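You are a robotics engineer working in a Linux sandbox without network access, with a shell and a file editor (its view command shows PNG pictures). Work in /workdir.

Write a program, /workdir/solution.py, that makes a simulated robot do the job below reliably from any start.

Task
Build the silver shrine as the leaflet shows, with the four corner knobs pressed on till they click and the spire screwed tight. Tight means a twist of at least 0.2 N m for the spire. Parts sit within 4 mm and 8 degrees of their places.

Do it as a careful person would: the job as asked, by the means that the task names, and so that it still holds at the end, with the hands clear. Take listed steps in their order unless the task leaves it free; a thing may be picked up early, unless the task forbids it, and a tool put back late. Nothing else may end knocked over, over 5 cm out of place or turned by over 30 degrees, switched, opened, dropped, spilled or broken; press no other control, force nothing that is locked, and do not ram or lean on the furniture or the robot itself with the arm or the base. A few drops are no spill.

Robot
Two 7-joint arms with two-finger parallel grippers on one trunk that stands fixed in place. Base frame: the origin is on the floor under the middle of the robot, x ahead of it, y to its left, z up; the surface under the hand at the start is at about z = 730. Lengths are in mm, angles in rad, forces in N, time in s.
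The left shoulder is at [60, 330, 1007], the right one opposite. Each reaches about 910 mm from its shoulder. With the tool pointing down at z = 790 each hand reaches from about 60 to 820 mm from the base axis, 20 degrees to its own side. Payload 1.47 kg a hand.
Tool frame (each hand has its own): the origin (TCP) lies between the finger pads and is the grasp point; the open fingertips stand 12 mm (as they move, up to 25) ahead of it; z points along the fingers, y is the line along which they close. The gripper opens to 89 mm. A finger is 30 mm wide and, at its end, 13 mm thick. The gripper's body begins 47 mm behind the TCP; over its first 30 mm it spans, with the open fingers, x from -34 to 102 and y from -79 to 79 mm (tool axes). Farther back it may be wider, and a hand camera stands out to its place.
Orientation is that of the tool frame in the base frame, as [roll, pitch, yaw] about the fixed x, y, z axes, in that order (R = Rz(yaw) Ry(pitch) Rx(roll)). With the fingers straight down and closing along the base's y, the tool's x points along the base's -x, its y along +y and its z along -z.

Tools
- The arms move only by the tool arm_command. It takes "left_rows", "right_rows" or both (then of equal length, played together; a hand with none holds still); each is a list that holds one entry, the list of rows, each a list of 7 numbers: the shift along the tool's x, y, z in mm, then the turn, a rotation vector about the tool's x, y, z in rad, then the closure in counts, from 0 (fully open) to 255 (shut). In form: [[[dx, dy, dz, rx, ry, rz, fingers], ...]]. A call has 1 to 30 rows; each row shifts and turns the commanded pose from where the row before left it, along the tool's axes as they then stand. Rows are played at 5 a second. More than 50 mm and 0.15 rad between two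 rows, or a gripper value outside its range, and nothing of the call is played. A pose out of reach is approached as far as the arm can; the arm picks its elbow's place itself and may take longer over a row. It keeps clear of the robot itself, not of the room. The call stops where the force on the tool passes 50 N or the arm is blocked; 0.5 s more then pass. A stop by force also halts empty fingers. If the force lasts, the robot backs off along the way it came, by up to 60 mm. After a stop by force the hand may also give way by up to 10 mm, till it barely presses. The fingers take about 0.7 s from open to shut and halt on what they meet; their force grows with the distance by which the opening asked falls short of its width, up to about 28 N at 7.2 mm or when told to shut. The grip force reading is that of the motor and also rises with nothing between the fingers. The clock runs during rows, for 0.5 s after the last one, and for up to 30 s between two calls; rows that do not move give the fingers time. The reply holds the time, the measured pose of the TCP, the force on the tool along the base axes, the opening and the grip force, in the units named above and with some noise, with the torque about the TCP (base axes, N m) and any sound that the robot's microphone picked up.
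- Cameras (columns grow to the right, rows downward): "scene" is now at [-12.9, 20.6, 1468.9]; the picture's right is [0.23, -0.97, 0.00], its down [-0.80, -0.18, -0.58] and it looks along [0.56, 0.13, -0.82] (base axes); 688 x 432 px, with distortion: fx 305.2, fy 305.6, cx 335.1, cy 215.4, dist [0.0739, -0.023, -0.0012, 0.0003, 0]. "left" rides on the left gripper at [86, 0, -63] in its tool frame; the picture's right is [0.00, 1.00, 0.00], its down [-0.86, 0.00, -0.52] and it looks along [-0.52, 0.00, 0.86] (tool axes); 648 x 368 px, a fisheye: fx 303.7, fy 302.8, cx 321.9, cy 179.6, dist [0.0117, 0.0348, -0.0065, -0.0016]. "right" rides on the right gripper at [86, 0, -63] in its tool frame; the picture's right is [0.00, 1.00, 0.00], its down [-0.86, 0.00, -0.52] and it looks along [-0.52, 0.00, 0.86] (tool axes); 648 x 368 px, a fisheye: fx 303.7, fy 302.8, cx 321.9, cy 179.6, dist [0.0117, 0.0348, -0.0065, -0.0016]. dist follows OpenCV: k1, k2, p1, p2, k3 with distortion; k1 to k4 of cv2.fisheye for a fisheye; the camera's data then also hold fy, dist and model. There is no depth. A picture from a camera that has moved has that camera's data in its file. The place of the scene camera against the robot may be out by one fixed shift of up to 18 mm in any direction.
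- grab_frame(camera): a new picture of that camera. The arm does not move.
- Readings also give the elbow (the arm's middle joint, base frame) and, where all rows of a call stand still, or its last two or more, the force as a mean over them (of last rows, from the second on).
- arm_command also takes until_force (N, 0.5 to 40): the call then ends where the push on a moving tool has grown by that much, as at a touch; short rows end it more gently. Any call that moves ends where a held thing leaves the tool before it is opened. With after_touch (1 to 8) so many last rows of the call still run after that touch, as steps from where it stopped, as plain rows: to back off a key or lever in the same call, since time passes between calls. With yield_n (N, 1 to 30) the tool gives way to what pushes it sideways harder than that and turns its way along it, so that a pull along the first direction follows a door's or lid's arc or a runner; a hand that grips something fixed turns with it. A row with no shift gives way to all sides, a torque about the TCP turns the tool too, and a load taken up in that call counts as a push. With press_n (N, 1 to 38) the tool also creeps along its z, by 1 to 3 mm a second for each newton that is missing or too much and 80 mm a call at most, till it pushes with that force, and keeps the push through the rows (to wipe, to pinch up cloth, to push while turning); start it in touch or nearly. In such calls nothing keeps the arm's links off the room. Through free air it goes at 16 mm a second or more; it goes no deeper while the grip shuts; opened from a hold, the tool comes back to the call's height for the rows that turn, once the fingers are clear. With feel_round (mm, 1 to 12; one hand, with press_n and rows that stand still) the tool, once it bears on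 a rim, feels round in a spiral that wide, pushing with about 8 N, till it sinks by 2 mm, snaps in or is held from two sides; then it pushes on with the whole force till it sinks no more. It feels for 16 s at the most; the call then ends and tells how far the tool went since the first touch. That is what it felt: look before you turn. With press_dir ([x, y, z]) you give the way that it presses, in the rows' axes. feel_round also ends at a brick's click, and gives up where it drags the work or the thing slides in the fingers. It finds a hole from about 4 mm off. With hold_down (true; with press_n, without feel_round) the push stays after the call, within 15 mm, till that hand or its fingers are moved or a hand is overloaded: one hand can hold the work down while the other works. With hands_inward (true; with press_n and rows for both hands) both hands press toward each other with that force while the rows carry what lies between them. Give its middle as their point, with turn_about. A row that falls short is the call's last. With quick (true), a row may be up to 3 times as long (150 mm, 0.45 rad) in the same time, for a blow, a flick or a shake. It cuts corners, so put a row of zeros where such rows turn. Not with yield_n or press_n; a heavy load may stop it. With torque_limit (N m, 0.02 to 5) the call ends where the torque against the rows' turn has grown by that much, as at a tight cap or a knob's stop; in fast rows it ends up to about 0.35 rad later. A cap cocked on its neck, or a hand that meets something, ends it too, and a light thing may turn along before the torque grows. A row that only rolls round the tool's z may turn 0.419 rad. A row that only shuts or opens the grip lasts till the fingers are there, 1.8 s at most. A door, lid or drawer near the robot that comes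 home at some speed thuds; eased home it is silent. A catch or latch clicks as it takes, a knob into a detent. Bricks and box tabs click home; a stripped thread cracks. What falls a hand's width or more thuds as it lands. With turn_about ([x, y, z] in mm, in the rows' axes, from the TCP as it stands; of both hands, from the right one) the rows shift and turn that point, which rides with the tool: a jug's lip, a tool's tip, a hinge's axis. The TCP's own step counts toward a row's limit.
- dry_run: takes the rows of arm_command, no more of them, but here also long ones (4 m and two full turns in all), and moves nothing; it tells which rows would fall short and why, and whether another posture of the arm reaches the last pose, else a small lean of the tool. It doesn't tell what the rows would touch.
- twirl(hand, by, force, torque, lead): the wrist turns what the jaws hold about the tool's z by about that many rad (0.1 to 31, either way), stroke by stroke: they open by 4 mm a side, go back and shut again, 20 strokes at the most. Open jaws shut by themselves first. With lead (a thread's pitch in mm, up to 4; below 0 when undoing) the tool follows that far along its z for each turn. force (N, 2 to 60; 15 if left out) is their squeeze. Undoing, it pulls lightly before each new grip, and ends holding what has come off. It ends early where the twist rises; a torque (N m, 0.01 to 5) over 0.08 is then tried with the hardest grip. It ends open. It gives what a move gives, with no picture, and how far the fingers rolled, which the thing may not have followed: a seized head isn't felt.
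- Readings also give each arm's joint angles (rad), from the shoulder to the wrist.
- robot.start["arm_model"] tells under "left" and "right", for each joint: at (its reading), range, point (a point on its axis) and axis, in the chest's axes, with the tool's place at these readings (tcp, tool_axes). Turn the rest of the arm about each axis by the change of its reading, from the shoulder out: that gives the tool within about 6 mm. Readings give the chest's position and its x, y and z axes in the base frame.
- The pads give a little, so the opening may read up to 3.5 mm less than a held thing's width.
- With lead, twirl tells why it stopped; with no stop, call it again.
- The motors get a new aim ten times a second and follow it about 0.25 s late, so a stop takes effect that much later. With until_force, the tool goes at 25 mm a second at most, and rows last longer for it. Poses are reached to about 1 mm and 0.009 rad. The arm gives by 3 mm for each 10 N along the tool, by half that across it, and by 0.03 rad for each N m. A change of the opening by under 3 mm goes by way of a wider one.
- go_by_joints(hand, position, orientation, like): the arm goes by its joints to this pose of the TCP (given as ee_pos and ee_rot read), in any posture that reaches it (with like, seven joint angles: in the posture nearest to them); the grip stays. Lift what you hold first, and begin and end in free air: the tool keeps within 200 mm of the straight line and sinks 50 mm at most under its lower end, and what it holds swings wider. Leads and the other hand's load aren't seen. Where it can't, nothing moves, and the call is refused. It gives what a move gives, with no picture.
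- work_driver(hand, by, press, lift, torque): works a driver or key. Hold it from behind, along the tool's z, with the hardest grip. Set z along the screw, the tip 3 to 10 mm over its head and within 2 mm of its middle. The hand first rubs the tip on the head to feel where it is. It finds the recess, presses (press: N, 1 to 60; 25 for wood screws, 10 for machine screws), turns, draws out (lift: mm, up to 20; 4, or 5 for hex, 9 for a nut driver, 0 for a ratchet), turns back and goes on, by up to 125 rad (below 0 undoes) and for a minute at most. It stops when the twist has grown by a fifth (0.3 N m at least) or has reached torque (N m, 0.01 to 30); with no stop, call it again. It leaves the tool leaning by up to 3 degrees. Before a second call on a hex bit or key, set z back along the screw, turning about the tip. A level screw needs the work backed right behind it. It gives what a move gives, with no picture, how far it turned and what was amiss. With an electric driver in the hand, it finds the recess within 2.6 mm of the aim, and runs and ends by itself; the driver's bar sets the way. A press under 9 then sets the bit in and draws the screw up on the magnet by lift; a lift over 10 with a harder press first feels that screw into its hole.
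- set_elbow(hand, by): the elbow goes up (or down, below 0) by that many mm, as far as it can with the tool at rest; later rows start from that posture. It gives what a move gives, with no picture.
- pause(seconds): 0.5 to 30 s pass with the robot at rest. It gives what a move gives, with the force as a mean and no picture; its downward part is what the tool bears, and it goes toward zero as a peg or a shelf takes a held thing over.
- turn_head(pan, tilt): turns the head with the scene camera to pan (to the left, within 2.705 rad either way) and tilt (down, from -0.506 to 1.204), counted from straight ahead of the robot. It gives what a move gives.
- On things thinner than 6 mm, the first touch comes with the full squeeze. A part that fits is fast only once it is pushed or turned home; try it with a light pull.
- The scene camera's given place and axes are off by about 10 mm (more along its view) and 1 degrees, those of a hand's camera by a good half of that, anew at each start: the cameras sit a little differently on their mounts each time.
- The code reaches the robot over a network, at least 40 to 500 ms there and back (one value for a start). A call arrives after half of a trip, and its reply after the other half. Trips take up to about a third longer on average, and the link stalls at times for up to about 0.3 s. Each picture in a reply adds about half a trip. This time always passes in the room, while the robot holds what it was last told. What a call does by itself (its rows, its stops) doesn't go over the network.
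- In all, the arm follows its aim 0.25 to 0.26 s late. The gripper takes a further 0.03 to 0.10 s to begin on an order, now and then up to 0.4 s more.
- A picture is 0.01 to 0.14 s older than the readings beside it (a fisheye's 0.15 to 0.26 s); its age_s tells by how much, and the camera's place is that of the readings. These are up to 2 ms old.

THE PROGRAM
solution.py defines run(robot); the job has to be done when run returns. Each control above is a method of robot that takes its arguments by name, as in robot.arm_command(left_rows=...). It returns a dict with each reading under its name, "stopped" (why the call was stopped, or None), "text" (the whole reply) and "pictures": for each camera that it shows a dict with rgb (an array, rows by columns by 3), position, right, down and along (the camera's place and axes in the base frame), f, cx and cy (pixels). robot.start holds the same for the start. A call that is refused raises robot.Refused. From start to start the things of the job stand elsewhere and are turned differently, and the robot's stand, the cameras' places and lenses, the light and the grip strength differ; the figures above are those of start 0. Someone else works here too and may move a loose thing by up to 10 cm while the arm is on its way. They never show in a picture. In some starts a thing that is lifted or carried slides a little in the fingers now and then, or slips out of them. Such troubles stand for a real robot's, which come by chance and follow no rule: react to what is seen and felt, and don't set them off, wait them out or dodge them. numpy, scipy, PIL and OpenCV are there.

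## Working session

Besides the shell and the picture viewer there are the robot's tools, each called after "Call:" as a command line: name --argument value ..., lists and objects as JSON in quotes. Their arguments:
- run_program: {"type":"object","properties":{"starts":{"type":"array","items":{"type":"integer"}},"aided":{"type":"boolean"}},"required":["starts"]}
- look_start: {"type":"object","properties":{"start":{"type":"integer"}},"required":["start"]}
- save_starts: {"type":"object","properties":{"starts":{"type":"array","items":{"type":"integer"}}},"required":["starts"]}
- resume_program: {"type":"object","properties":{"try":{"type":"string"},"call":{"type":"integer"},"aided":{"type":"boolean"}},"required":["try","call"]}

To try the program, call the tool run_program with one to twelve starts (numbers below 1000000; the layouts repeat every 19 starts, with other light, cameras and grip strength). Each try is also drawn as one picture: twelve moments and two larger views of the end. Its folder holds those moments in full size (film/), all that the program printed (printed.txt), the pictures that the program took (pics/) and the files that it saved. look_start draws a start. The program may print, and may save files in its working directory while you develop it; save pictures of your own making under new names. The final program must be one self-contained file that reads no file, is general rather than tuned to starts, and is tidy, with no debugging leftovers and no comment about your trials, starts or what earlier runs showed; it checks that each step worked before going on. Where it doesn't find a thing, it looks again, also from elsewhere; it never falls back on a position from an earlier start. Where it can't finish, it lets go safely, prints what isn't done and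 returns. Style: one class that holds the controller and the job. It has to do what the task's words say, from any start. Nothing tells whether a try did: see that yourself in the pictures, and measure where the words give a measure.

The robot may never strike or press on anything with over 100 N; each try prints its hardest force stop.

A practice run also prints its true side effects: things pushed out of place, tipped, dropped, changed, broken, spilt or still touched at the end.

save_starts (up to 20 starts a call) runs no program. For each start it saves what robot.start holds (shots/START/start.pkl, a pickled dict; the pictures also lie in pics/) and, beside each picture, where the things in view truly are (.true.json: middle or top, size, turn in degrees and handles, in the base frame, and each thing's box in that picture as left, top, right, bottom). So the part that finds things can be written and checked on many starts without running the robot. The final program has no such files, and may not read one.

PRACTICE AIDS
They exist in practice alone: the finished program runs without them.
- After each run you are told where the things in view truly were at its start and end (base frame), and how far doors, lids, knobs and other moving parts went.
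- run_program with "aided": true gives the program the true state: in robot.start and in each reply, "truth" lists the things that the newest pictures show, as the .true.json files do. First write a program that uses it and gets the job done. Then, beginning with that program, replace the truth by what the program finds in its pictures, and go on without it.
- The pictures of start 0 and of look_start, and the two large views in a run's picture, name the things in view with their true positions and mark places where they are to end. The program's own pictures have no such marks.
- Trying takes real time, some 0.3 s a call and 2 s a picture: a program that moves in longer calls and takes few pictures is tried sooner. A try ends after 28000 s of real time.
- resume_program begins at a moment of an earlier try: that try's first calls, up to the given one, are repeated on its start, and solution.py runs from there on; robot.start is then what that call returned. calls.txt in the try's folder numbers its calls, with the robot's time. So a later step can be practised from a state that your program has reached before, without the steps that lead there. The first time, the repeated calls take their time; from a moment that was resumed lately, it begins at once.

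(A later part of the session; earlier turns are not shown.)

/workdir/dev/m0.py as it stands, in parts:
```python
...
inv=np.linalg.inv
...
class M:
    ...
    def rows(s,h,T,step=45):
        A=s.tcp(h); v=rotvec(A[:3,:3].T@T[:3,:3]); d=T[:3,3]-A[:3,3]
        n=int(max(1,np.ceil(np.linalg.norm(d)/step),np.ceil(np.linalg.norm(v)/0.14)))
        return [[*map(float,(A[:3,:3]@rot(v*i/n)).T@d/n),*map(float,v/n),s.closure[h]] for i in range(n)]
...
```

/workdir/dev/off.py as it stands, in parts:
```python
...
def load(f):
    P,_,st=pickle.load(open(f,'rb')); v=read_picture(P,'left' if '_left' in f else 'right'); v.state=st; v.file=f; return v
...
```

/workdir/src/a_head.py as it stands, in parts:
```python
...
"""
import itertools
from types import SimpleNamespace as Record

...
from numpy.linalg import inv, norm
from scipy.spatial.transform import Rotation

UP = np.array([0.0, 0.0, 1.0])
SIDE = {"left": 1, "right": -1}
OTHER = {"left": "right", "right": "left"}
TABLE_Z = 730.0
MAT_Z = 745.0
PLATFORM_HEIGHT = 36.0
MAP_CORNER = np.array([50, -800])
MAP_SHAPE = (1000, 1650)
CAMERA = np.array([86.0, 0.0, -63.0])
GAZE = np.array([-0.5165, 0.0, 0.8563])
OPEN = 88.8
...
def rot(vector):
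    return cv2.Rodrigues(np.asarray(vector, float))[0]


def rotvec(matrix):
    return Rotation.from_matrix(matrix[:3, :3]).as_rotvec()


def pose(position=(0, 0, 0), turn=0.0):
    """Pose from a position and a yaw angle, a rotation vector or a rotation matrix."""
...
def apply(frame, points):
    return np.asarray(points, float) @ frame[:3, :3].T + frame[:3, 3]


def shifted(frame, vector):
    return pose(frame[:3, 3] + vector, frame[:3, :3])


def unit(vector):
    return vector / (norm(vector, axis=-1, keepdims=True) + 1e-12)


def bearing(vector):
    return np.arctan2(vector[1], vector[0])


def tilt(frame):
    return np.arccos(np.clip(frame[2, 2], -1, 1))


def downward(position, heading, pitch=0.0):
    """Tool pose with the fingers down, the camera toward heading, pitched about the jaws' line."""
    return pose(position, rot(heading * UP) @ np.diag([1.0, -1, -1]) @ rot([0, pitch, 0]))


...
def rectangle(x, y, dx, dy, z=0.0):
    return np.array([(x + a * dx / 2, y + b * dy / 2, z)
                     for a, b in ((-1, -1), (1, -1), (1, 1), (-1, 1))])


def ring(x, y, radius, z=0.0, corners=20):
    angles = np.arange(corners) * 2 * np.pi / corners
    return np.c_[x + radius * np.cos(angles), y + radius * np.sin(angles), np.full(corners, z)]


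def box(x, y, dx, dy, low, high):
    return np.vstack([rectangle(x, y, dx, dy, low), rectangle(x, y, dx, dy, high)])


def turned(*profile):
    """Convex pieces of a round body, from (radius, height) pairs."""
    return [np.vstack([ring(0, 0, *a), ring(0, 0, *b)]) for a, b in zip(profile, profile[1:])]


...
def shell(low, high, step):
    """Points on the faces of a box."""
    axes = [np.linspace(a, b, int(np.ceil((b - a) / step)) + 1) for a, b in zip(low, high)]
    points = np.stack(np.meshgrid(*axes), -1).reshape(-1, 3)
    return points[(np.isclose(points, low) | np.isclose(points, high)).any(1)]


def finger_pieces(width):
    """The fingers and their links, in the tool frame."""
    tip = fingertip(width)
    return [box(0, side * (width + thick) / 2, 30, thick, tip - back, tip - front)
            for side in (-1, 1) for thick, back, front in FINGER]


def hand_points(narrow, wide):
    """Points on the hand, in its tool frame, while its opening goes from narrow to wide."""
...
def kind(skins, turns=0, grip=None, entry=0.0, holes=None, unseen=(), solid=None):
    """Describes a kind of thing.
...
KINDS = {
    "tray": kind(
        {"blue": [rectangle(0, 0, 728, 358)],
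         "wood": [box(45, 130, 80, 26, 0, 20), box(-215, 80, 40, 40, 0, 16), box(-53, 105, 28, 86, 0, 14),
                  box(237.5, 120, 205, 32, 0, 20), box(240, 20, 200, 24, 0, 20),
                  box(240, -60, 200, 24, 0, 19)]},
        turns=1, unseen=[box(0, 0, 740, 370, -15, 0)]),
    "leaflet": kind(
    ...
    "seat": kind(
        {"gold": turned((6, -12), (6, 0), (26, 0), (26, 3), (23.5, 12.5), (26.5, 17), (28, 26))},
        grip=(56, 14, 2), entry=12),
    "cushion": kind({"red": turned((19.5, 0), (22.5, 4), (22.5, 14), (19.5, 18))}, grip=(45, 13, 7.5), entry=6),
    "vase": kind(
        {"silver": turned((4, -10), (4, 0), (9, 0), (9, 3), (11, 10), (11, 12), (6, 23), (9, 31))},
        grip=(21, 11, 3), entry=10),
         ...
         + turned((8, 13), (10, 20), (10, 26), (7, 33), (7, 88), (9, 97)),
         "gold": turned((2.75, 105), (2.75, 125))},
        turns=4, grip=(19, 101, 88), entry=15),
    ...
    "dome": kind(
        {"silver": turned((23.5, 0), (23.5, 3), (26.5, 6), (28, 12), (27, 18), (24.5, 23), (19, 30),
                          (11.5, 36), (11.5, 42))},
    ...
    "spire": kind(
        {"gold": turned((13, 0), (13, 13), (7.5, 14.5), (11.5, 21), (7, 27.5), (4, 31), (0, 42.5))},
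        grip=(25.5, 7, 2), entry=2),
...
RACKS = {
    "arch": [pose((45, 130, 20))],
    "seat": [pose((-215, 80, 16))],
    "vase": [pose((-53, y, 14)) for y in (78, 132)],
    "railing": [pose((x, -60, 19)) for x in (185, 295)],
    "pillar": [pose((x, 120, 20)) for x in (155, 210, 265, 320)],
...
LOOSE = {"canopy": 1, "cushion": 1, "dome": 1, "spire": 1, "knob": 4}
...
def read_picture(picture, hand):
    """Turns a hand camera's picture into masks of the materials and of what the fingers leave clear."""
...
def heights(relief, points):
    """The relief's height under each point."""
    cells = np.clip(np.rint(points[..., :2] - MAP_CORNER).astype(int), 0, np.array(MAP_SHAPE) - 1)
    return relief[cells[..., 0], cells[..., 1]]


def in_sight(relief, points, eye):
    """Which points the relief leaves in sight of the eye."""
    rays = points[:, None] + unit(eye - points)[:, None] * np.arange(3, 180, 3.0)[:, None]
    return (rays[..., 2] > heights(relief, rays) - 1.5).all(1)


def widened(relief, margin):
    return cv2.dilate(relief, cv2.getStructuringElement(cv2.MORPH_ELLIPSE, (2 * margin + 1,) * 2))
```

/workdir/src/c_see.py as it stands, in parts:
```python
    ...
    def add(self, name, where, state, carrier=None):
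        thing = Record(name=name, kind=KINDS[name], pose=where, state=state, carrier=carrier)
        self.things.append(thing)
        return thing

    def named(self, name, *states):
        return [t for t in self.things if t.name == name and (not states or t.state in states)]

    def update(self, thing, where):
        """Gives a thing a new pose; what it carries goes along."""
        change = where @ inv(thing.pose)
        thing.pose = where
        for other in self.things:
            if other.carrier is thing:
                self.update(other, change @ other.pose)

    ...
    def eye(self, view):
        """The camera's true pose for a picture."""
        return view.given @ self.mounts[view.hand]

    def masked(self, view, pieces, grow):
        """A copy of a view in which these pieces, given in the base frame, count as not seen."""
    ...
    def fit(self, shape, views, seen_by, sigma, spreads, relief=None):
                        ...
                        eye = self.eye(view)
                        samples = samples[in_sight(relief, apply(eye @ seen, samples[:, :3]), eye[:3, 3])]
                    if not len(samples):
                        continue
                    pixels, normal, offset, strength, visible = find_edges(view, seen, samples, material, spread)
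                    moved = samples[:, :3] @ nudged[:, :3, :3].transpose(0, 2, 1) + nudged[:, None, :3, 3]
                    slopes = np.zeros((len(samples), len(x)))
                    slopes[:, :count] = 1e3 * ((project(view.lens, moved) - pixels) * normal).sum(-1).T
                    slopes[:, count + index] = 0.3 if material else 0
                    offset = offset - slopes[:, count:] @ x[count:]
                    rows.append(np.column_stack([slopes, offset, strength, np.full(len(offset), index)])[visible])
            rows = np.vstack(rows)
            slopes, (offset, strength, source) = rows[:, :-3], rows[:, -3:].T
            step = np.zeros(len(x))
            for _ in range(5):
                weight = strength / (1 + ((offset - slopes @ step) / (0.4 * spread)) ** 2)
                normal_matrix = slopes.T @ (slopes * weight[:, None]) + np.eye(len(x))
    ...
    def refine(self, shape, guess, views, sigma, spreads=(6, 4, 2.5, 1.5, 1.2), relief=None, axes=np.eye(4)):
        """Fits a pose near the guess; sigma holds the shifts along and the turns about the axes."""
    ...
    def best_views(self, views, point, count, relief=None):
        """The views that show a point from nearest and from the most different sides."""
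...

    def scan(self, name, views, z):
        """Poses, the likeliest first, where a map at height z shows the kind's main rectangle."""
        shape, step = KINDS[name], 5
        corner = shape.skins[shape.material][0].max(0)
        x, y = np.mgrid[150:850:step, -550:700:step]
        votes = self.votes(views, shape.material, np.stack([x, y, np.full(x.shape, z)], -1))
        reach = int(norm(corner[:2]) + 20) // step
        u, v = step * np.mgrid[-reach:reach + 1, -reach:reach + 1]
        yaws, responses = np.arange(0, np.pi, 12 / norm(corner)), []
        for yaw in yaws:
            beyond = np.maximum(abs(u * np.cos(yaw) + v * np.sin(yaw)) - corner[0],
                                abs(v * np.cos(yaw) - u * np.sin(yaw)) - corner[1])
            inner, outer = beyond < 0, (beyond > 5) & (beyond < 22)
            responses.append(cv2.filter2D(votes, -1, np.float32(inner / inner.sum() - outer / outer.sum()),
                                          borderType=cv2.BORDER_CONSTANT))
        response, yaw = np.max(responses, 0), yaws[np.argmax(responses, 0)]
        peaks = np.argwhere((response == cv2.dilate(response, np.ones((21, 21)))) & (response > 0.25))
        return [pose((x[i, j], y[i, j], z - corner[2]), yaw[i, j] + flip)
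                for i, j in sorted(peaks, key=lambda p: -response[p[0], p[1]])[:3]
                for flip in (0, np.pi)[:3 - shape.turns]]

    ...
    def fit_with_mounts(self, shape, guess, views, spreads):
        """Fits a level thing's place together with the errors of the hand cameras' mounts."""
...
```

```bash
cd /workdir; python3 - <<'E'
import pickle
P,r,st=pickle.load(open('runs/011_start15/p022_left_spire-in.pkl','rb'))
print(r.keys()); print(r['text'][:300]); print(st.keys()); print(P.keys())
E
cat runs/011_start15/printed.txt | cut -c1-220; cat dev/e7.py | head -60; tail -22 runs/009_start15/printed.txt | cut -c1-150
```

```text
dict_keys(['stopped', 'text', 'taken', 'truth'])
taken
dict_keys(['stopped', 'text', 't', 'left_ee_pos', 'left_ee_rot', 'left_force', 'left_moment', 'left_width', 'left_grasp_force', 'left_joint angles', 'left_elbow', 'right_ee_pos', 'right_ee_rot', 'right_force', 'right_moment', 'right_width', 'right_grasp_force', 'right_joint angles', 'right_elbow', "left joints allow a turn about the tool's z of", 'chest position', 'chest axes', 'head pan, tilt', 'stopped in row 9 (left hand)', 'truth'])
dict_keys(['position', 'right', 'down', 'along', 'f', 'cx', 'cy', 'fy', 'dist', 'model', 'age_s', 'rgb'])
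knob shut r [299.6 -78.1 772.2] F [-0.4, -0.2, -0.4] M [0.01, -0.03, -0.02] w 18.0 27.7 t 616.1  {} []
knob lifted r [300.1 -77.9 796.9] F [-0.2, -0.7, 0.7] M [0.01, 0.0, 0.0] w 18.0 28.1 t 617.9  {} []
knob in 2.1 r [301.6  35.2 924.9] F [-0.2, 1.5, -2.3] M [0.04, 0.03, 0.0] w 18.0 28.0 t 652.0 stopped in row 10 (right hand): the force on the tool changed by as mu {} []
press 3 1.9 r [301.7  36.1 924.7] F [-0.2, 1.1, 0.1] M [0.01, 0.01, 0.02] w 18.0 28.0 t 653.7 stopped in row 4 (right hand): the force on the tool changed by as muc {} []
, tilt: [0.265, 1.038]
stopped in row 4 (right hand): the force on the tool changed by as much as was asked; the commanded pose now lies on the row's line, as far along as the tool got
press 5 1.9 r [301.7  35.9 924.7] F [0.1, 1.1, 1.1] M [0.01, 0.02, 0.02] w 18.0 27.8 t 655.3 stopped in row 5 (right hand): the force on the tool changed by as muc {} []
, tilt: [0.265, 1.038]
stopped in row 5 (right hand): the force on the tool changed by as much as was asked; the commanded pose now lies on the row's line, as far along as the tool got
press 8 1.9 r [301.7  36.3 924.7] F [-0.3, 0.3, -0.3] M [-0.01, -0.03, -0.02] w 18.0 28.1 t 657.3 stopped in row 7 (right hand): the force on the tool changed by as muc {} []
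, tilt: [0.265, 1.038]
stopped in row 7 (right hand): the force on the tool changed by as much as was asked; the commanded pose now lies on the row's line, as far along as the tool got
press 12 1.8 r [301.8  35.7 924.6] F [0.0, 1.3, 0.0] M [0.01, -0.07, 0.0] w 18.0 28.3 t 659.9 stopped in row 10 (right hand): the force on the tool changed by as mu {} []
, tilt: [0.265, 1.038]
stopped in row 10 (right hand): the force on the tool changed by as much as was asked; the commanded pose now lies on the row's line, as far along as the tool got
press 16 1.8 r [302.4  37.4 924.6] F [-1.1, -1.5, 14.2] M [-0.06, 0.02, 0.01] w 18.0 28.1 t 662.5  {} []
, tilt: [0.265, 1.038]
pull 1.7 r [302.4  37.  924.5] F [-0.6, -0.6, 9.5] M [-0.01, 0.01, 0.01] w 18.0 27.8 t 664.2  {} []
gable shut r [ 415.  -182.6  802.5] F [-0.4, 0.2, 0.5] M [0.02, 0.0, 0.01] w 3.8 25.3 t 693.5  {} []
gable lifted r [ 415.8 -184.   827.3] F [0.6, -0.2, -0.3] M [0.02, -0.03, 0.02] w 3.8 25.8 t 695.3  {} []
gable in 14.0 r [297.8 112.  947.2] F [-0.2, -0.7, 0.5] M [0.02, 0.03, -0.01] w 3.8 25.5 t 710.4 stopped in row 5 (right hand): the force on the tool changed by as muc {} []
dome shut l [461.6 421.3 771.4] F [0.1, 0.3, -0.2] M [-0.02, -0.03, -0.02] w 55.9 28.3 t 738.4  {} []
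dome lifted l [461.1 422.6 794.4] F [-0.5, -0.8, -1.0] M [-0.02, -0.04, -0.01] w 55.9 27.4 t 740.2  {} []
dome in 0.8 l [352.7 111.7 948.4] F [-0.2, 0.5, 0.5] M [0.03, -0.05, 0.03] w 55.9 28.3 t 757.8 stopped in row 30 (left hand): the force on the tool changed by as muc {} []
spire shut l [529.8 420.9 771.8] F [0.4, -0.1, -0.4] M [0.0, -0.02, 0.0] w 25.3 28.0 t 779.1  {} []
spire lifted l [529.6 420.8 796.6] F [0.1, -0.6, -0.2] M [0.0, 0.01, 0.02] w 25.3 27.8 t 780.9  {} []
spire in 6.0 l [353.7 111.  996.3] F [-0.2, 0.9, 0.4] M [-0.07, -0.01, 0.02] w 25.3 28.3 t 792.7 stopped in row 9 (left hand): the force on the tool changed by as much {} []
twirl 4.7 l [353.6 111.9 995. ] F [-0.1, -0.6, -0.4] M [0.0, 0.0, -0.01] w 38.5 0.1 t 833.6  {} []
, tilt: [0.265, 1.038]
fingers rolled: 12.008
strokes: 5
twirl 3.4 l [353.  111.2 993.7] F [0.2, -0.5, -0.3] M [-0.02, -0.01, 0.02] w 38.5 0.0 t 883.5  {} []
, tilt: [0.265, 1.038]
fingers rolled: 12.008
strokes: 6
twirl 2.1 l [353.5 111.4 992.4] F [0.9, -0.6, -0.7] M [0.02, 0.0, -0.02] w 38.5 0.1 t 933.7  {} []
, tilt: [0.265, 1.038]
fingers rolled: 12.008
strokes: 6
twirl 2.8 l [353.9 110.1 993.1] F [-0.6, 0.4, 3.1] M [-0.03, 0.0, 0.19] w 25.9 27.6 t 941.7 it has come off its thread and is still held {} []
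, tilt: [0.265, 1.038]
heard: pop
fingers rolled: 2.967
strokes: 2
stopped: it has come off its thread and is still held
def run(robot):
    m=Y(robot); L,R='left','right'
    m.closure[L]=255
    def show(n):
        r=m.state; print(n,np.round(r['left_ee_pos'],1),'yaw %.0f'%np.degrees(r['left_ee_rot'][2]),'M',r['left_moment'][2],'w',r['left_width'],r['text'].split('head pan')[1][22:].replace('\n','; ')[:120],tr())
    def tr(): 
        t=robot.grab_frame(camera='right')['truth']
        return len(t),[(t['name'][:6],t['centre'][2],t['yaw']) for t in t if t['name'] in ('spire','canopy')]
    robot.turn_head(pan=-2,tilt=0); robot.grab_frame(camera='scene'); robot.grab_frame(camera='left'); m.line(R,up(m.tcp(R),60)); T=m.tcp(R); T[:3,:3]=rot([0.45,0,0])@T[:3,:3]; m.line(R,T); m.pic(R,'side')
    show('start')
    for i in range(14):
        m.play(L,[[0,0,0,0,0,0.04,255]]); show('step')
    m.grip(L,36); m.line(L,tool((352.4,111.6,991.5),0.8)); show('set')
    for t,f in ((0.25,60),(0.3,60)):
        m.call('twirl',hand=L,by=1.5,force=f,torque=t,lead=1); show('twirl %.2f'%t)
        if m.state.get('heard'): break
        m.closure[L]=counts(38); m.line(L,tool((352.4,111.6,991.5),0.8))
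    m.grip(L,0)
    m.play(L,[[0,0,0,0,0,0.4,255]]*5); show('fast')
    for i in range(6):
        m.play(L,[[0,0,0,0,0,-0.06,255]]); show('undo')
vase lifted l [524.7 164.4 813.6] F [0.1, -0.2, 0.3] M [-0.01, 0.02, -0.02] w 21.4 28.1 t 191.0  {} []
vase in 1.6 l [311.7  75.7 810.1] F [-1.0, -1.2, 0.9] M [-0.01, 0.0, -0.01] w 21.4 28.2 t 208.0 stopped in row 9 (left hand): the force on the tool ch
rail shut r [335.2 -74.4 794.2] F [-0.3, -0.3, 0.5] M [0.0, 0.03, -0.03] w 3.9 25.9 t 236.2  {} []
rail lifted r [333.  -73.2 820. ] F [-0.7, 0.1, 0.1] M [-0.03, 0.0, -0.05] w 3.9 25.9 t 238.0  {} []
rail in -2.8 r [353.  186.3 810. ] F [-0.7, -1.3, 3.0] M [-0.03, -0.09, 0.01] w 3.9 25.5 t 257.5  {} []
rail shut r [ 334.6 -183.7  794.3] F [0.3, -0.2, 0.0] M [0.0, 0.0, -0.02] w 4.0 25.5 t 280.4  {} []
rail lifted r [ 334.7 -184.2  820.6] F [-0.1, 0.0, -1.2] M [0.0, -0.05, -0.02] w 4.0 26.1 t 282.3  {} []
rail in -1.7 r [353.1  36.7 810.3] F [0.9, -0.5, 0.4] M [0.01, -0.08, 0.0] w 4.0 25.5 t 315.6 stopped in row 11 (right hand): the force on the tool ch
pillar shut r [515.1 -42.9 876.2] F [0.9, -0.1, 0.1] M [-0.01, 0.0, 0.0] w 18.8 27.7 t 338.5  {} []
pillar lifted r [514.6 -42.1 901.4] F [-0.3, 0.0, -0.8] M [0.04, 0.02, 0.04] w 18.8 28.4 t 340.3  {} []
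pillar in -0.9 r [406.1 187.3 892. ] F [-0.5, 0.1, 0.1] M [0.08, 0.02, 0.02] w 18.8 27.2 t 353.8 stopped in row 12 (right hand): the force on the tool
pillar shut r [515.1 -97.2 876.2] F [-1.1, -0.9, 0.2] M [-0.02, -0.02, -0.01] w 19.0 28.0 t 373.4  {} []
pillar lifted r [515.3 -98.4 900.1] F [0.8, 0.1, -0.7] M [0.0, -0.01, -0.01] w 19.0 28.3 t 375.3  {} []
pillar in -0.6 r [300.2 186.4 892.2] F [0.7, 0.0, 0.0] M [-0.04, -0.02, 0.02] w 19.0 27.7 t 390.6 stopped in row 11 (right hand): the force on the too
pillar shut r [ 514.9 -153.4  876.5] F [-0.3, -0.3, -0.5] M [0.0, -0.01, -0.01] w 18.9 27.2 t 408.8  {} []
pillar lifted r [ 514.9 -152.7  900.4] F [0.9, -0.8, -0.8] M [-0.02, 0.01, -0.01] w 18.9 27.6 t 410.8  {} []
pillar in -0.7 r [406.3  36.5 892.4] F [0.3, 0.1, 0.9] M [0.01, -0.01, -0.02] w 18.9 28.2 t 426.2 stopped in row 12 (right hand): the force on the too
pillar shut r [ 514.6 -207.2  875.9] F [0.1, 0.3, 0.3] M [0.02, 0.0, 0.0] w 19.0 28.2 t 446.4  {} []
pillar lifted r [ 515.2 -208.3  901.9] F [0.6, -0.7, -0.7] M [-0.04, 0.02, -0.02] w 19.0 27.5 t 448.2  {} []
pillar in -0.7 r [300.5  35.5 891.7] F [0.9, 0.7, 0.9] M [0.03, -0.03, 0.0] w 19.0 28.2 t 465.0 stopped in row 12 (right hand): the force on the tool 
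[{'name': 'shrine platform', 'centre': [342.0, 112.0, 763.0], 'size': [190.0, 172.0, 36.0], 'yaw': -90.0, 'tilt': 0, 'foot_top_z': [745.0, 781.0]}, {'
canopy BLOCKED l [303.9 311.2 799.9] F [-0.6, 0.7, 1.8] M [0.03, -0.04, 0.03] w 68.1 0.3 t 485.5 stopped in row 4 (left hand): the force on the tool c
```

```bash
cd /workdir/src; ls; python3 - <<'E'
s=open('a_head.py').read()
s=s.replace('''turned((19.5, 0), (22.5, 4), (22.5, 14), (19.5, 18))''','''turned((19.7, 0), (22.5, 3), (22.5, 14.5), (19.7, 18))''')
s=s.replace('''(26, 0), (26, 3), (23.5, 12.5), (26.5, 17), (28, 26))''','''(26.5, 0), (26.5, 3), (23.5, 12.5), (26.2, 17), (28, 26))''')
s=s.replace('''(9, 0), (9, 3), (11, 10), (11, 12), (6, 23), (9, 31))''','''(8.5, 0), (9, 3), (11, 11), (10, 19), (6, 23), (9.5, 31))''')
s=s.replace('''(13, 0), (13, 13), (7.5, 14.5), (11.5, 21), (7, 27.5), (4, 31), (0, 42.5))''','''(12.8, 0), (12.8, 13), (7.5, 14.5), (10.5, 17), (11.5, 21), (10.5, 24),
                        (7, 27.5), (4, 31), (3, 37), (0, 42.5))''')
s=s.replace('''(26.5, 6), (28, 12), (27, 18)''','''(26.5, 6), (28.5, 12), (27.4, 18)''')
s=s.replace('''        turns=1, unseen=[box(0, 0, 740, 370, -15, 0)]),''','''        turns=1, unseen=[box(0, 0, 740, 370, -15, 0), box(-605, 0, 400, 900, -15, 17),
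                         box(-645, 0, 400, 900, -15, 80)]),''')
s=s.replace('''turned((2.75, 105), (2.75, 125))''','''turned((2.75, 105), (2.75, 125))''')
s=s.replace('''import itertools
''','''import functools
import itertools
''').replace('''from scipy.spatial''','''from scipy.optimize import linear_sum_assignment
from scipy.spatial''')
open('a_head.py','w').write(s)
s=open('c_see.py').read()
s=s.replace("slopes[:, count + index] = 0.3 if material else 0","slopes[:, count + index] = 0.7 if material else 0")
open('c_see.py','w').write(s)
E
cat > b_move.py <<'E'
class ShrineBuilder:
    """Moves the arms, keeps a model of the table from the hand cameras and builds the shrine."""

    def __init__(self, robot):
        self.robot = robot
        self.state = dict(robot.start)
        self.arms = robot.start["arm_model"]
        self.chest = pose(robot.start["chest position"], np.array(robot.start["chest axes"]).T)
        self.opening = {hand: OPEN for hand in SIDE}
        self.mounts = {hand: np.eye(4) for hand in SIDE}
        self.held = {hand: None for hand in SIDE}
        self.parked = {hand: False for hand in SIDE}
        self.calibrated = False
        self.things = []
        self.sounds = []

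    # ------------------------------------------------------------------ arms

    def command(self, tool, **arguments):
        """Calls one of the robot's tools; returns why it stopped, if it did."""
        reply = getattr(self.robot, tool)(**arguments)
        self.state.update(reply)
        if reply.get("heard"):
            self.sounds.append(str(reply["heard"]))
        return reply["stopped"]

    def heard(self, sound):
        return any(sound in entry for entry in self.sounds)

    def tcp(self, hand):
        return pose(self.state[hand + "_ee_pos"], Rotation.from_euler("xyz", self.state[hand + "_ee_rot"]).as_matrix())

    def joints(self, hand):
        return np.array(self.state[hand + "_joint angles"])

    def width(self, hand):
        return self.state[hand + "_width"]

    def shoulder(self, hand):
        return apply(self.chest, self.arms[hand]["point"][0])

    def outward(self, hand, point):
        """The heading from the shoulder toward a point."""
        return bearing(point - self.shoulder(hand))

    def forward(self, hand, angles):
        """The tool's pose, and a point on and the axis of each joint, at these angles."""
        arm = self.arms[hand]
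        turn, shift, points, axes = self.chest[:3, :3], self.chest[:3, 3], [], []
        for point, axis, angle in zip(np.array(arm["point"]), unit(np.array(arm["axis"])), angles - arm["at"]):
            points.append(turn @ point + shift)
            axes.append(turn @ axis)
            turn = turn @ rot(axis * angle)
            shift = points[-1] - turn @ point
        return pose(turn @ arm["tcp"] + shift, turn @ np.array(arm["tool_axes"]).T), np.array(points), np.array(axes)

    def posture(self, hand, goal):
        """Joint angles, with the elbow up, that reach a tool pose; None if there are none."""
        wrist = apply(goal, (0, 0, -250))
        if norm(wrist - self.shoulder(hand)) > 740:
            return None
        low, high = np.array(self.arms[hand]["range"]).T
        outward = self.outward(hand, wrist)
        roll = (outward - bearing(goal[:, 1]) + np.pi / 2) % (2 * np.pi) - np.pi
        angles = np.array([-SIDE[hand] * outward, 0, 0, 1.9, 0, 1.2, -SIDE[hand] * np.clip(roll, -2.7, 2.7)])
        upright = np.array([0, 0, 0.02, 0, 0, 0, 0])
        for _ in range(30):
            tool, points, axes = self.forward(hand, angles)
            error = np.concatenate([(goal - tool)[:3, 3] / 200, rotvec(goal[:3, :3] @ tool[:3, :3].T)])
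            excess = angles - np.clip(angles, low + 0.3, high - 0.3)
            system = np.vstack([np.cross(axes, tool[:3, 3] - points).T / 200, axes.T,
                                np.diag(upright), 0.1 * np.diag(excess != 0), 0.02 * np.eye(7)])
            wanted = np.concatenate([error, -upright * angles, -0.1 * excess, np.zeros(7)])
            step = np.linalg.solve(system.T @ system, system.T @ wanted)
            angles = angles + step * min(1, 0.4 / (abs(step).max() + 1e-12))
            if abs(step).max() < 3e-3:
                break
        inside = (angles > low + 0.12).all() and (angles < high - 0.12).all() and angles[3] > 0.45
        return angles if inside and norm(error) < 0.008 else None

    def arm_points(self, hand, angles):
        """Points around the wrist and the forearm."""
        points = self.forward(hand, angles)[1]
        middles = np.array([points[4], points[6], (points[3] + points[4]) / 2, points[3]])
        return (middles[:, None] + 65 * unit(shell((-1, -1, -1), (1, 1, 1), 0.5))).reshape(-1, 3)

    def row(self, hand, motion=(0, 0, 0, 0, 0, 0)):
        return [*map(float, motion), float(np.clip((OPEN - self.opening[hand]) / 0.349, 0, 255))]

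    def play(self, hand, rows, **options):
        self.parked[hand] = False
        for first in range(0, len(rows), 30):
            stopped = self.command("arm_command", **{hand + "_rows": [rows[first:first + 30]]}, **options)
            if stopped:
                return stopped
        return None

    def line(self, hand, goal, step=35, **options):
        """Moves the tool straight to a pose; returns why it stopped short, if it did."""
        now = self.tcp(hand)
        shift, turn = (goal - now)[:3, 3], rotvec(inv(now) @ goal)
        count = int(np.ceil(max(1, norm(shift) / step, norm(turn) / 0.14)))
        return self.play(hand, [self.row(hand, np.r_[shift @ now[:3, :3] @ rot(turn * i / count), turn] / count)
                                for i in range(count)], **options)

    def trim(self, hand, goal, tolerance=0.5):
        """Takes out what a move has left between the tool and its goal."""
        for _ in range(4):
            error = inv(goal) @ self.tcp(hand)
            if norm(error[:3, 3]) < tolerance and norm(rotvec(error)) < 0.008:
                return
            if self.line(hand, goal, until_force=8):
                return

    def jaws(self, hand, opening):
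        self.opening[hand] = min(opening, OPEN)
        self.play(hand, [self.row(hand)])
        self.command("pause", seconds=0.5)

    def body(self, hand):
        """Points on the hand and on what it holds, in the tool frame."""
        part = self.held[hand]
        points = hand_points(self.width(hand) if part else 18, min(self.width(hand), OPEN))[::3]
        return np.vstack([points, apply(part.hold, part.kind.points)]) if part else points

    def raised(self, hand, frame, level):
        """The pose at that height above a frame, drawn toward the shoulder as far as reach needs."""
        inward = unit((self.shoulder(hand) - frame[:3, 3]) * (1, 1, 0))
        for pull in range(0, 180, 20):
            higher = shifted(frame, pull * inward + (level - frame[2, 3]) * UP)
            angles = self.posture(hand, higher)
            if angles is not None:
                return higher, angles
        return None, None

    def route(self, hand, goal):
        """The lowest way to a goal that goes up, across by the joints and down; None if none is clear."""
        now, body, relief = self.tcp(hand), self.body(hand), self.relief()
        wide, close = widened(relief, 20) + 22, widened(relief, 1)
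        for level in max(now[2, 3], goal[2, 3]) + np.arange(0, 330, 30):
            out, first = (now, self.joints(hand)) if level < now[2, 3] + 1 else self.raised(hand, now, level)
            back, last = self.raised(hand, goal, level)
            if out is None or back is None:
                continue
            across = [first + share * (last - first) for share in np.linspace(0, 1, 25)]
            slanted = [shifted(a, share * (b - a)[:3, 3]) for a, b in ((now, out), (goal, back))
                       for share in np.linspace(0.1, 1, 10) if norm((b - a)[:2, 3]) > 1]
            if (all(above(wide, apply(self.forward(hand, angles)[0], body)) for angles in across)
                    and all(above(relief, self.arm_points(hand, angles)) for angles in across)
                    and all(above(close, apply(frame, body)) for frame in slanted)):
                return out, back, last
        return None

    def travel(self, hand, goal):
        """Takes the hand from free air to a pose in free air, clear of all known things."""
        for detour in (None, self.middle_pose(hand), self.rest_pose(hand)):
            if detour is not None:
                self.follow(hand, detour)
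            if self.follow(hand, goal):
                return
        raise RuntimeError(f"the {hand} hand finds no way")

    def follow(self, hand, goal):
        way = self.route(hand, goal)
        if way is None:
            return False
        out, back, angles = way
        stopped = norm((out - self.tcp(hand))[:3, 3]) > 2 and self.line(hand, out)
        if not stopped:
            self.parked[hand] = False
            try:
                stopped = self.command("go_by_joints", hand=hand, position=back[:3, 3].tolist(), like=angles.tolist(),
                                       orientation=Rotation.from_matrix(back[:3, :3]).as_euler("xyz").tolist())
            except self.robot.Refused:
                return False
        if not stopped and norm((goal - back)[:3, 3]) > 2:
            stopped = self.line(hand, goal, step=20)
        if stopped:
            raise RuntimeError(f"the {hand} hand was stopped on its way: {stopped}")
        return True

    def rest_pose(self, hand):
        return downward((330, SIDE[hand] * 500, 1100), -SIDE[hand] * np.pi / 2)

    def middle_pose(self, hand):
        return downward((430, SIDE[hand] * 250, 1140), 0)

    def park(self, hand):
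        if not self.parked[hand]:
            self.travel(hand, self.rest_pose(hand))
            self.parked[hand] = True

E
python3 - <<'E'
s=open('a_head.py').read()
s=s.replace('''def in_sight(''','''def above(relief, points):
    return (points[:, 2] > heights(relief, points)).all()


def in_sight(''')
open('a_head.py','w').write(s.rstrip('\n')+'\n\n\n')
E
cat > d_find.py <<'E'
    def photograph(self, hand):
        self.command("pause", seconds=0.5)
        view = read_picture(self.robot.grab_frame(camera=hand)["pictures"][hand], hand)
        view.hands = [apply(self.tcp(h), piece) for h in SIDE for piece in finger_pieces(min(self.width(h), OPEN))]
        return self.masked(view, view.hands, 4) if self.calibrated else view

    def viewpoint(self, hand, point, heading, distance):
        """A tool pose, clear and in reach, whose camera sees the point from about that side and distance."""
        body, relief = self.body(hand), widened(self.relief(), 20) + 25
        options = itertools.product((0, 0.3, -0.3, 0.6, -0.6, 1.0, -1.0), (0, 0.35, -0.3, 0.65), (0, 40, 80, 140, 200))
        for turn, pitch, more in sorted(options, key=lambda o: abs(o[0]) + abs(o[1]) + o[2] / 150):
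            frame = downward(point, heading + turn, pitch) @ pose(-CAMERA - (distance + more) * GAZE)
            if above(relief, apply(frame, body)) and self.posture(hand, frame) is not None:
                return frame
        return None

    def look_at(self, hand, point, headings, distance):
        """Pictures of a point from several sides."""
        self.park(OTHER[hand])
        views = []
        for heading in headings:
            frame = self.viewpoint(hand, point, heading, distance)
            if frame is not None:
                self.travel(hand, frame)
                views.append(self.photograph(hand))
        return views

    def survey(self, turn=0.0):
        """Pictures of the whole table from high above."""
        views = []
        for hand, spots in (("left", ((400, 380, -0.3), (600, 280, 0.3), (480, 120, 0))),
                            ("right", ((480, -50, 0), (600, -230, -0.3), (400, -330, 0.3)))):
            self.park(OTHER[hand])
            if self.held[hand] is None and self.opening[hand] < OPEN:
                self.jaws(hand, OPEN)
            for x, y, heading in spots:
                self.travel(hand, downward((x, y, MAT_Z), heading + turn, 0.5) @ pose(-CAMERA - 430 * GAZE))
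                views.append(self.photograph(hand))
        return views

    def on_tray(self, point, margin):
        return (abs(apply(inv(self.tray.pose), point)[:2]) < TRAY_HALF + margin).all()

    def locate_plate(self, name, views, z, *without):
        """The best fit of the platform or the canopy with its top at height z, or None."""
        shape, relief = KINDS[name], self.relief(*without) if self.calibrated else None
        others = [t.pose for t in self.things if t.name in ("platform", "canopy") and t.state == "loose"
                  and not any(t is w for w in without)]
        fits = []
        for guess in self.scan(name, views, z, lambda p: self.on_tray(p, 20)
                               and all(norm(p[:2] - other[:2, 3]) > 100 for other in others)):
            best = self.best_views(views, apply(guess, shape.middle), 6)
            fits += [self.refine(shape, guess @ pose((0, y, 0)), best, (10, 10, 0.5, 0.003, 0.003, 0.08),
                                 (14, 8, 5, 3, 2, 1.5), relief) for y in (-12, 12) if best]
        fit = max(fits, key=lambda f: f.score, default=None)
        return fit if fit and fit.score > 0.15 else None

    def explore(self):
        """Finds the tray and the platform, calibrates the cameras on them and finds all else."""
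        for turn in (0, 0.5, -0.5):
            views = self.survey(turn)
            fits = [self.fit_with_mounts(KINDS["tray"], guess, views, (16, 10, 6, 4, 2.5, 1.5))
                    for guess in self.scan("tray", views, MAT_Z)[:2]]
            tray = max(fits, key=lambda f: f.score, default=None)
            if tray is None or tray.score < 0.25:
                continue
            self.things, self.mounts = [], tray.mounts
            self.tray = self.add("tray", tray.pose, "fixed")
            for name, places in RACKS.items():
                for place in places:
                    self.add(name, tray.pose @ place, "racked", self.tray)
            self.add("leaflet", self.locate_leaflet(views), "fixed")
            platform = self.locate_plate("platform", views, MAT_Z + PLATFORM_HEIGHT)
            if platform is None:
                continue
            self.platform = self.add("platform", platform.pose, "loose")
            close = self.calibrate()
            if close:
                views = [self.masked(view, view.hands, 4) for view in views + close]
                self.update(self.tray, self.refine(KINDS["tray"], tray.pose, views[:6], LEVEL,
                                                   relief=self.relief(self.tray)).pose)
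                for name, count in LOOSE.items():
                    for _ in range(count):
                        self.add(name, np.eye(4), "lost")
                self.find_lost(views)
                return
        raise RuntimeError("the tray or the platform was not found")

    def locate_leaflet(self, views):
        """The leaflet stands behind the tray."""
        fits = [self.refine(KINDS["leaflet"], self.tray.pose @ pose((x, 220, TABLE_Z - MAT_Z)), views,
                            (30, 15, 0.01, 0.001, 0.001, 0.06), (20, 12, 8, 5, 3, 2)) for x in (-80, -20, 40, 100)]
        return max(fits, key=lambda f: f.score).pose

    def calibrate(self):
        """Finds how both cameras sit, from pictures of the platform; returns these, or None."""
        middle, views = self.platform.pose[:3, 3], []
        for hand in ("right", "left"):
            self.park(OTHER[hand])
            for turn, pitch, height, ahead, aside in CALIBRATION_POSES:
                frame = downward(middle + height * UP, self.outward(hand, middle) + SIDE[hand] * turn, pitch)
                frame = shifted(frame, (frame[:3, 0] * (ahead - 90 * pitch) + frame[:3, 1] * aside) * (1, 1, 0))
                if self.posture(hand, frame) is not None and self.follow(hand, frame):
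                    views.append(self.photograph(hand))
        fit = self.fit_with_mounts(KINDS["platform"], self.platform.pose, views, (14, 9, 6, 4, 2.5, 1.5, 1.2, 1.2))
        if min(fit.scores) < 0.08 or fit.score < 0.2:
            return None
        self.mounts, self.calibrated = fit.mounts, True
        self.update(self.platform, fit.pose)
        return views

    def settle(self, shape, guess, views, relief, spreads=(8, 6, 4, 2.5, 1.5, 1.2)):
        """Fits a loose part freely; if it may stand upright on what is under it, it is taken to."""
        free = self.refine(shape, guess, views, (5, 5, 5, 0.15, 0.15, 0.1), spreads, relief)
        if tilt(free.pose) < 0.25:
            middle = apply(free.pose, shape.middle)
            floor = np.median(heights(relief, free.pose[:3, 3] + ring(0, 0, 2)))
            standing = pose((*middle[:2], floor), bearing(free.pose[:, 0]))
            level = self.refine(shape, standing, views, LEVEL, (4, 2.5, 1.5, 1.2), relief)
            if level.score > 0.85 * free.score:
                return level
        return free

    def identify(self, shape, point, views, relief):
        """The best fit of a kind of part to a lump seen at a point, however it may lie."""
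        views = self.best_views(views, point + 5 * UP, 6, relief)
        if len(views) < 2:
            return Record(score=0)
        return self.settle(shape, pose(point - shape.middle), views, relief)

    def find_lost(self, views):
        """Finds in these pictures what it can of the parts whose place is not known."""
        for canopy in self.named("canopy", "lost"):
            fit = self.locate_plate("canopy", views, MAT_Z + 12)
            if fit:
                canopy.pose, canopy.state = fit.pose, "loose"
        for material in ("red", "silver", "gold"):
            lost = [t for t in self.things if t.state == "lost" and t.kind.material == material and t.name != "canopy"]
            names, relief, offers = sorted({t.name for t in lost}), self.relief(), []
            if not lost:
                continue
            smallest = min(names, key=lambda n: KINDS[n].size.prod())
            spots = self.spots(smallest, views, self.tray.pose[:2, 3] + (20, -30), (240, 440))
            for _, point in spots[:len(lost) + 6]:
                offers += [(name, self.identify(KINDS[name], point, views, relief)) for name in names]
            for name, fit in sorted(offers, key=lambda offer: -offer[1].score):
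                parts = self.named(name, "lost")
                if parts and fit.score > 0.15 and self.vacant(apply(fit.pose, KINDS[name].middle)):
                    parts[0].pose, parts[0].state = fit.pose, "loose"

    def vacant(self, point):
        """Whether no known part has its middle at this point."""
        return all(norm(apply(t.pose, t.kind.middle) - point) > 14 for t in self.things
                   if t.state not in ("held", "lost"))

E
python3 - <<'E'
s=open('c_see.py').read()
s=s.replace('''    def scan(self, name, views, z):
        """Poses, the likeliest first, where a map at height z shows the kind's main rectangle."""''','''    def scan(self, name, views, z, allowed=lambda point: True):
        """Poses, the likeliest first, where a map at height z shows the kind's main rectangle."""''')
s=s.replace('''(response > 0.25))
        return [pose(''','''(response > 0.25))
        peaks = [(i, j) for i, j in peaks if allowed(np.array([x[i, j], y[i, j], z]))]
        return [pose(''')
open('c_see.py','w').write(s)
s=open('a_head.py').read()
s=s.replace('''MAP_CORNER =''','''TRAY_HALF = np.array([370, 185])
MAP_CORNER =''',1)
s=s.replace('''TINTS =''','''LEVEL = (3, 3, 0.05, 0.001, 0.001, 0.04)  # how far a thing that stands level may shift and turn in a fit
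# Tool poses over the platform: turn, pitch, height, shift ahead and aside.
CALIBRATION_POSES = ((2.4, 0, 210, 0, 0), (1.6, 0, 210, 90, 60), (0.8, 0.5, 210, -60, -60), (0, 0, 210, 90, -60),
                     (-0.8, 0.4, 210, 0, 60), (-1.6, 0, 210, 0, 0), (-2.4, 0, 210, 90, 0), (-2.4, 0, 125, 0, 0),
                     (-0.8, 0, 125, 20, 0), (0.8, 0, 125, 0, 0), (2.4, 0, 125, 20, 0))
TINTS =''',1)
open('a_head.py','w').write(s)
E
```

```text
a_head.py
c_see.py
```

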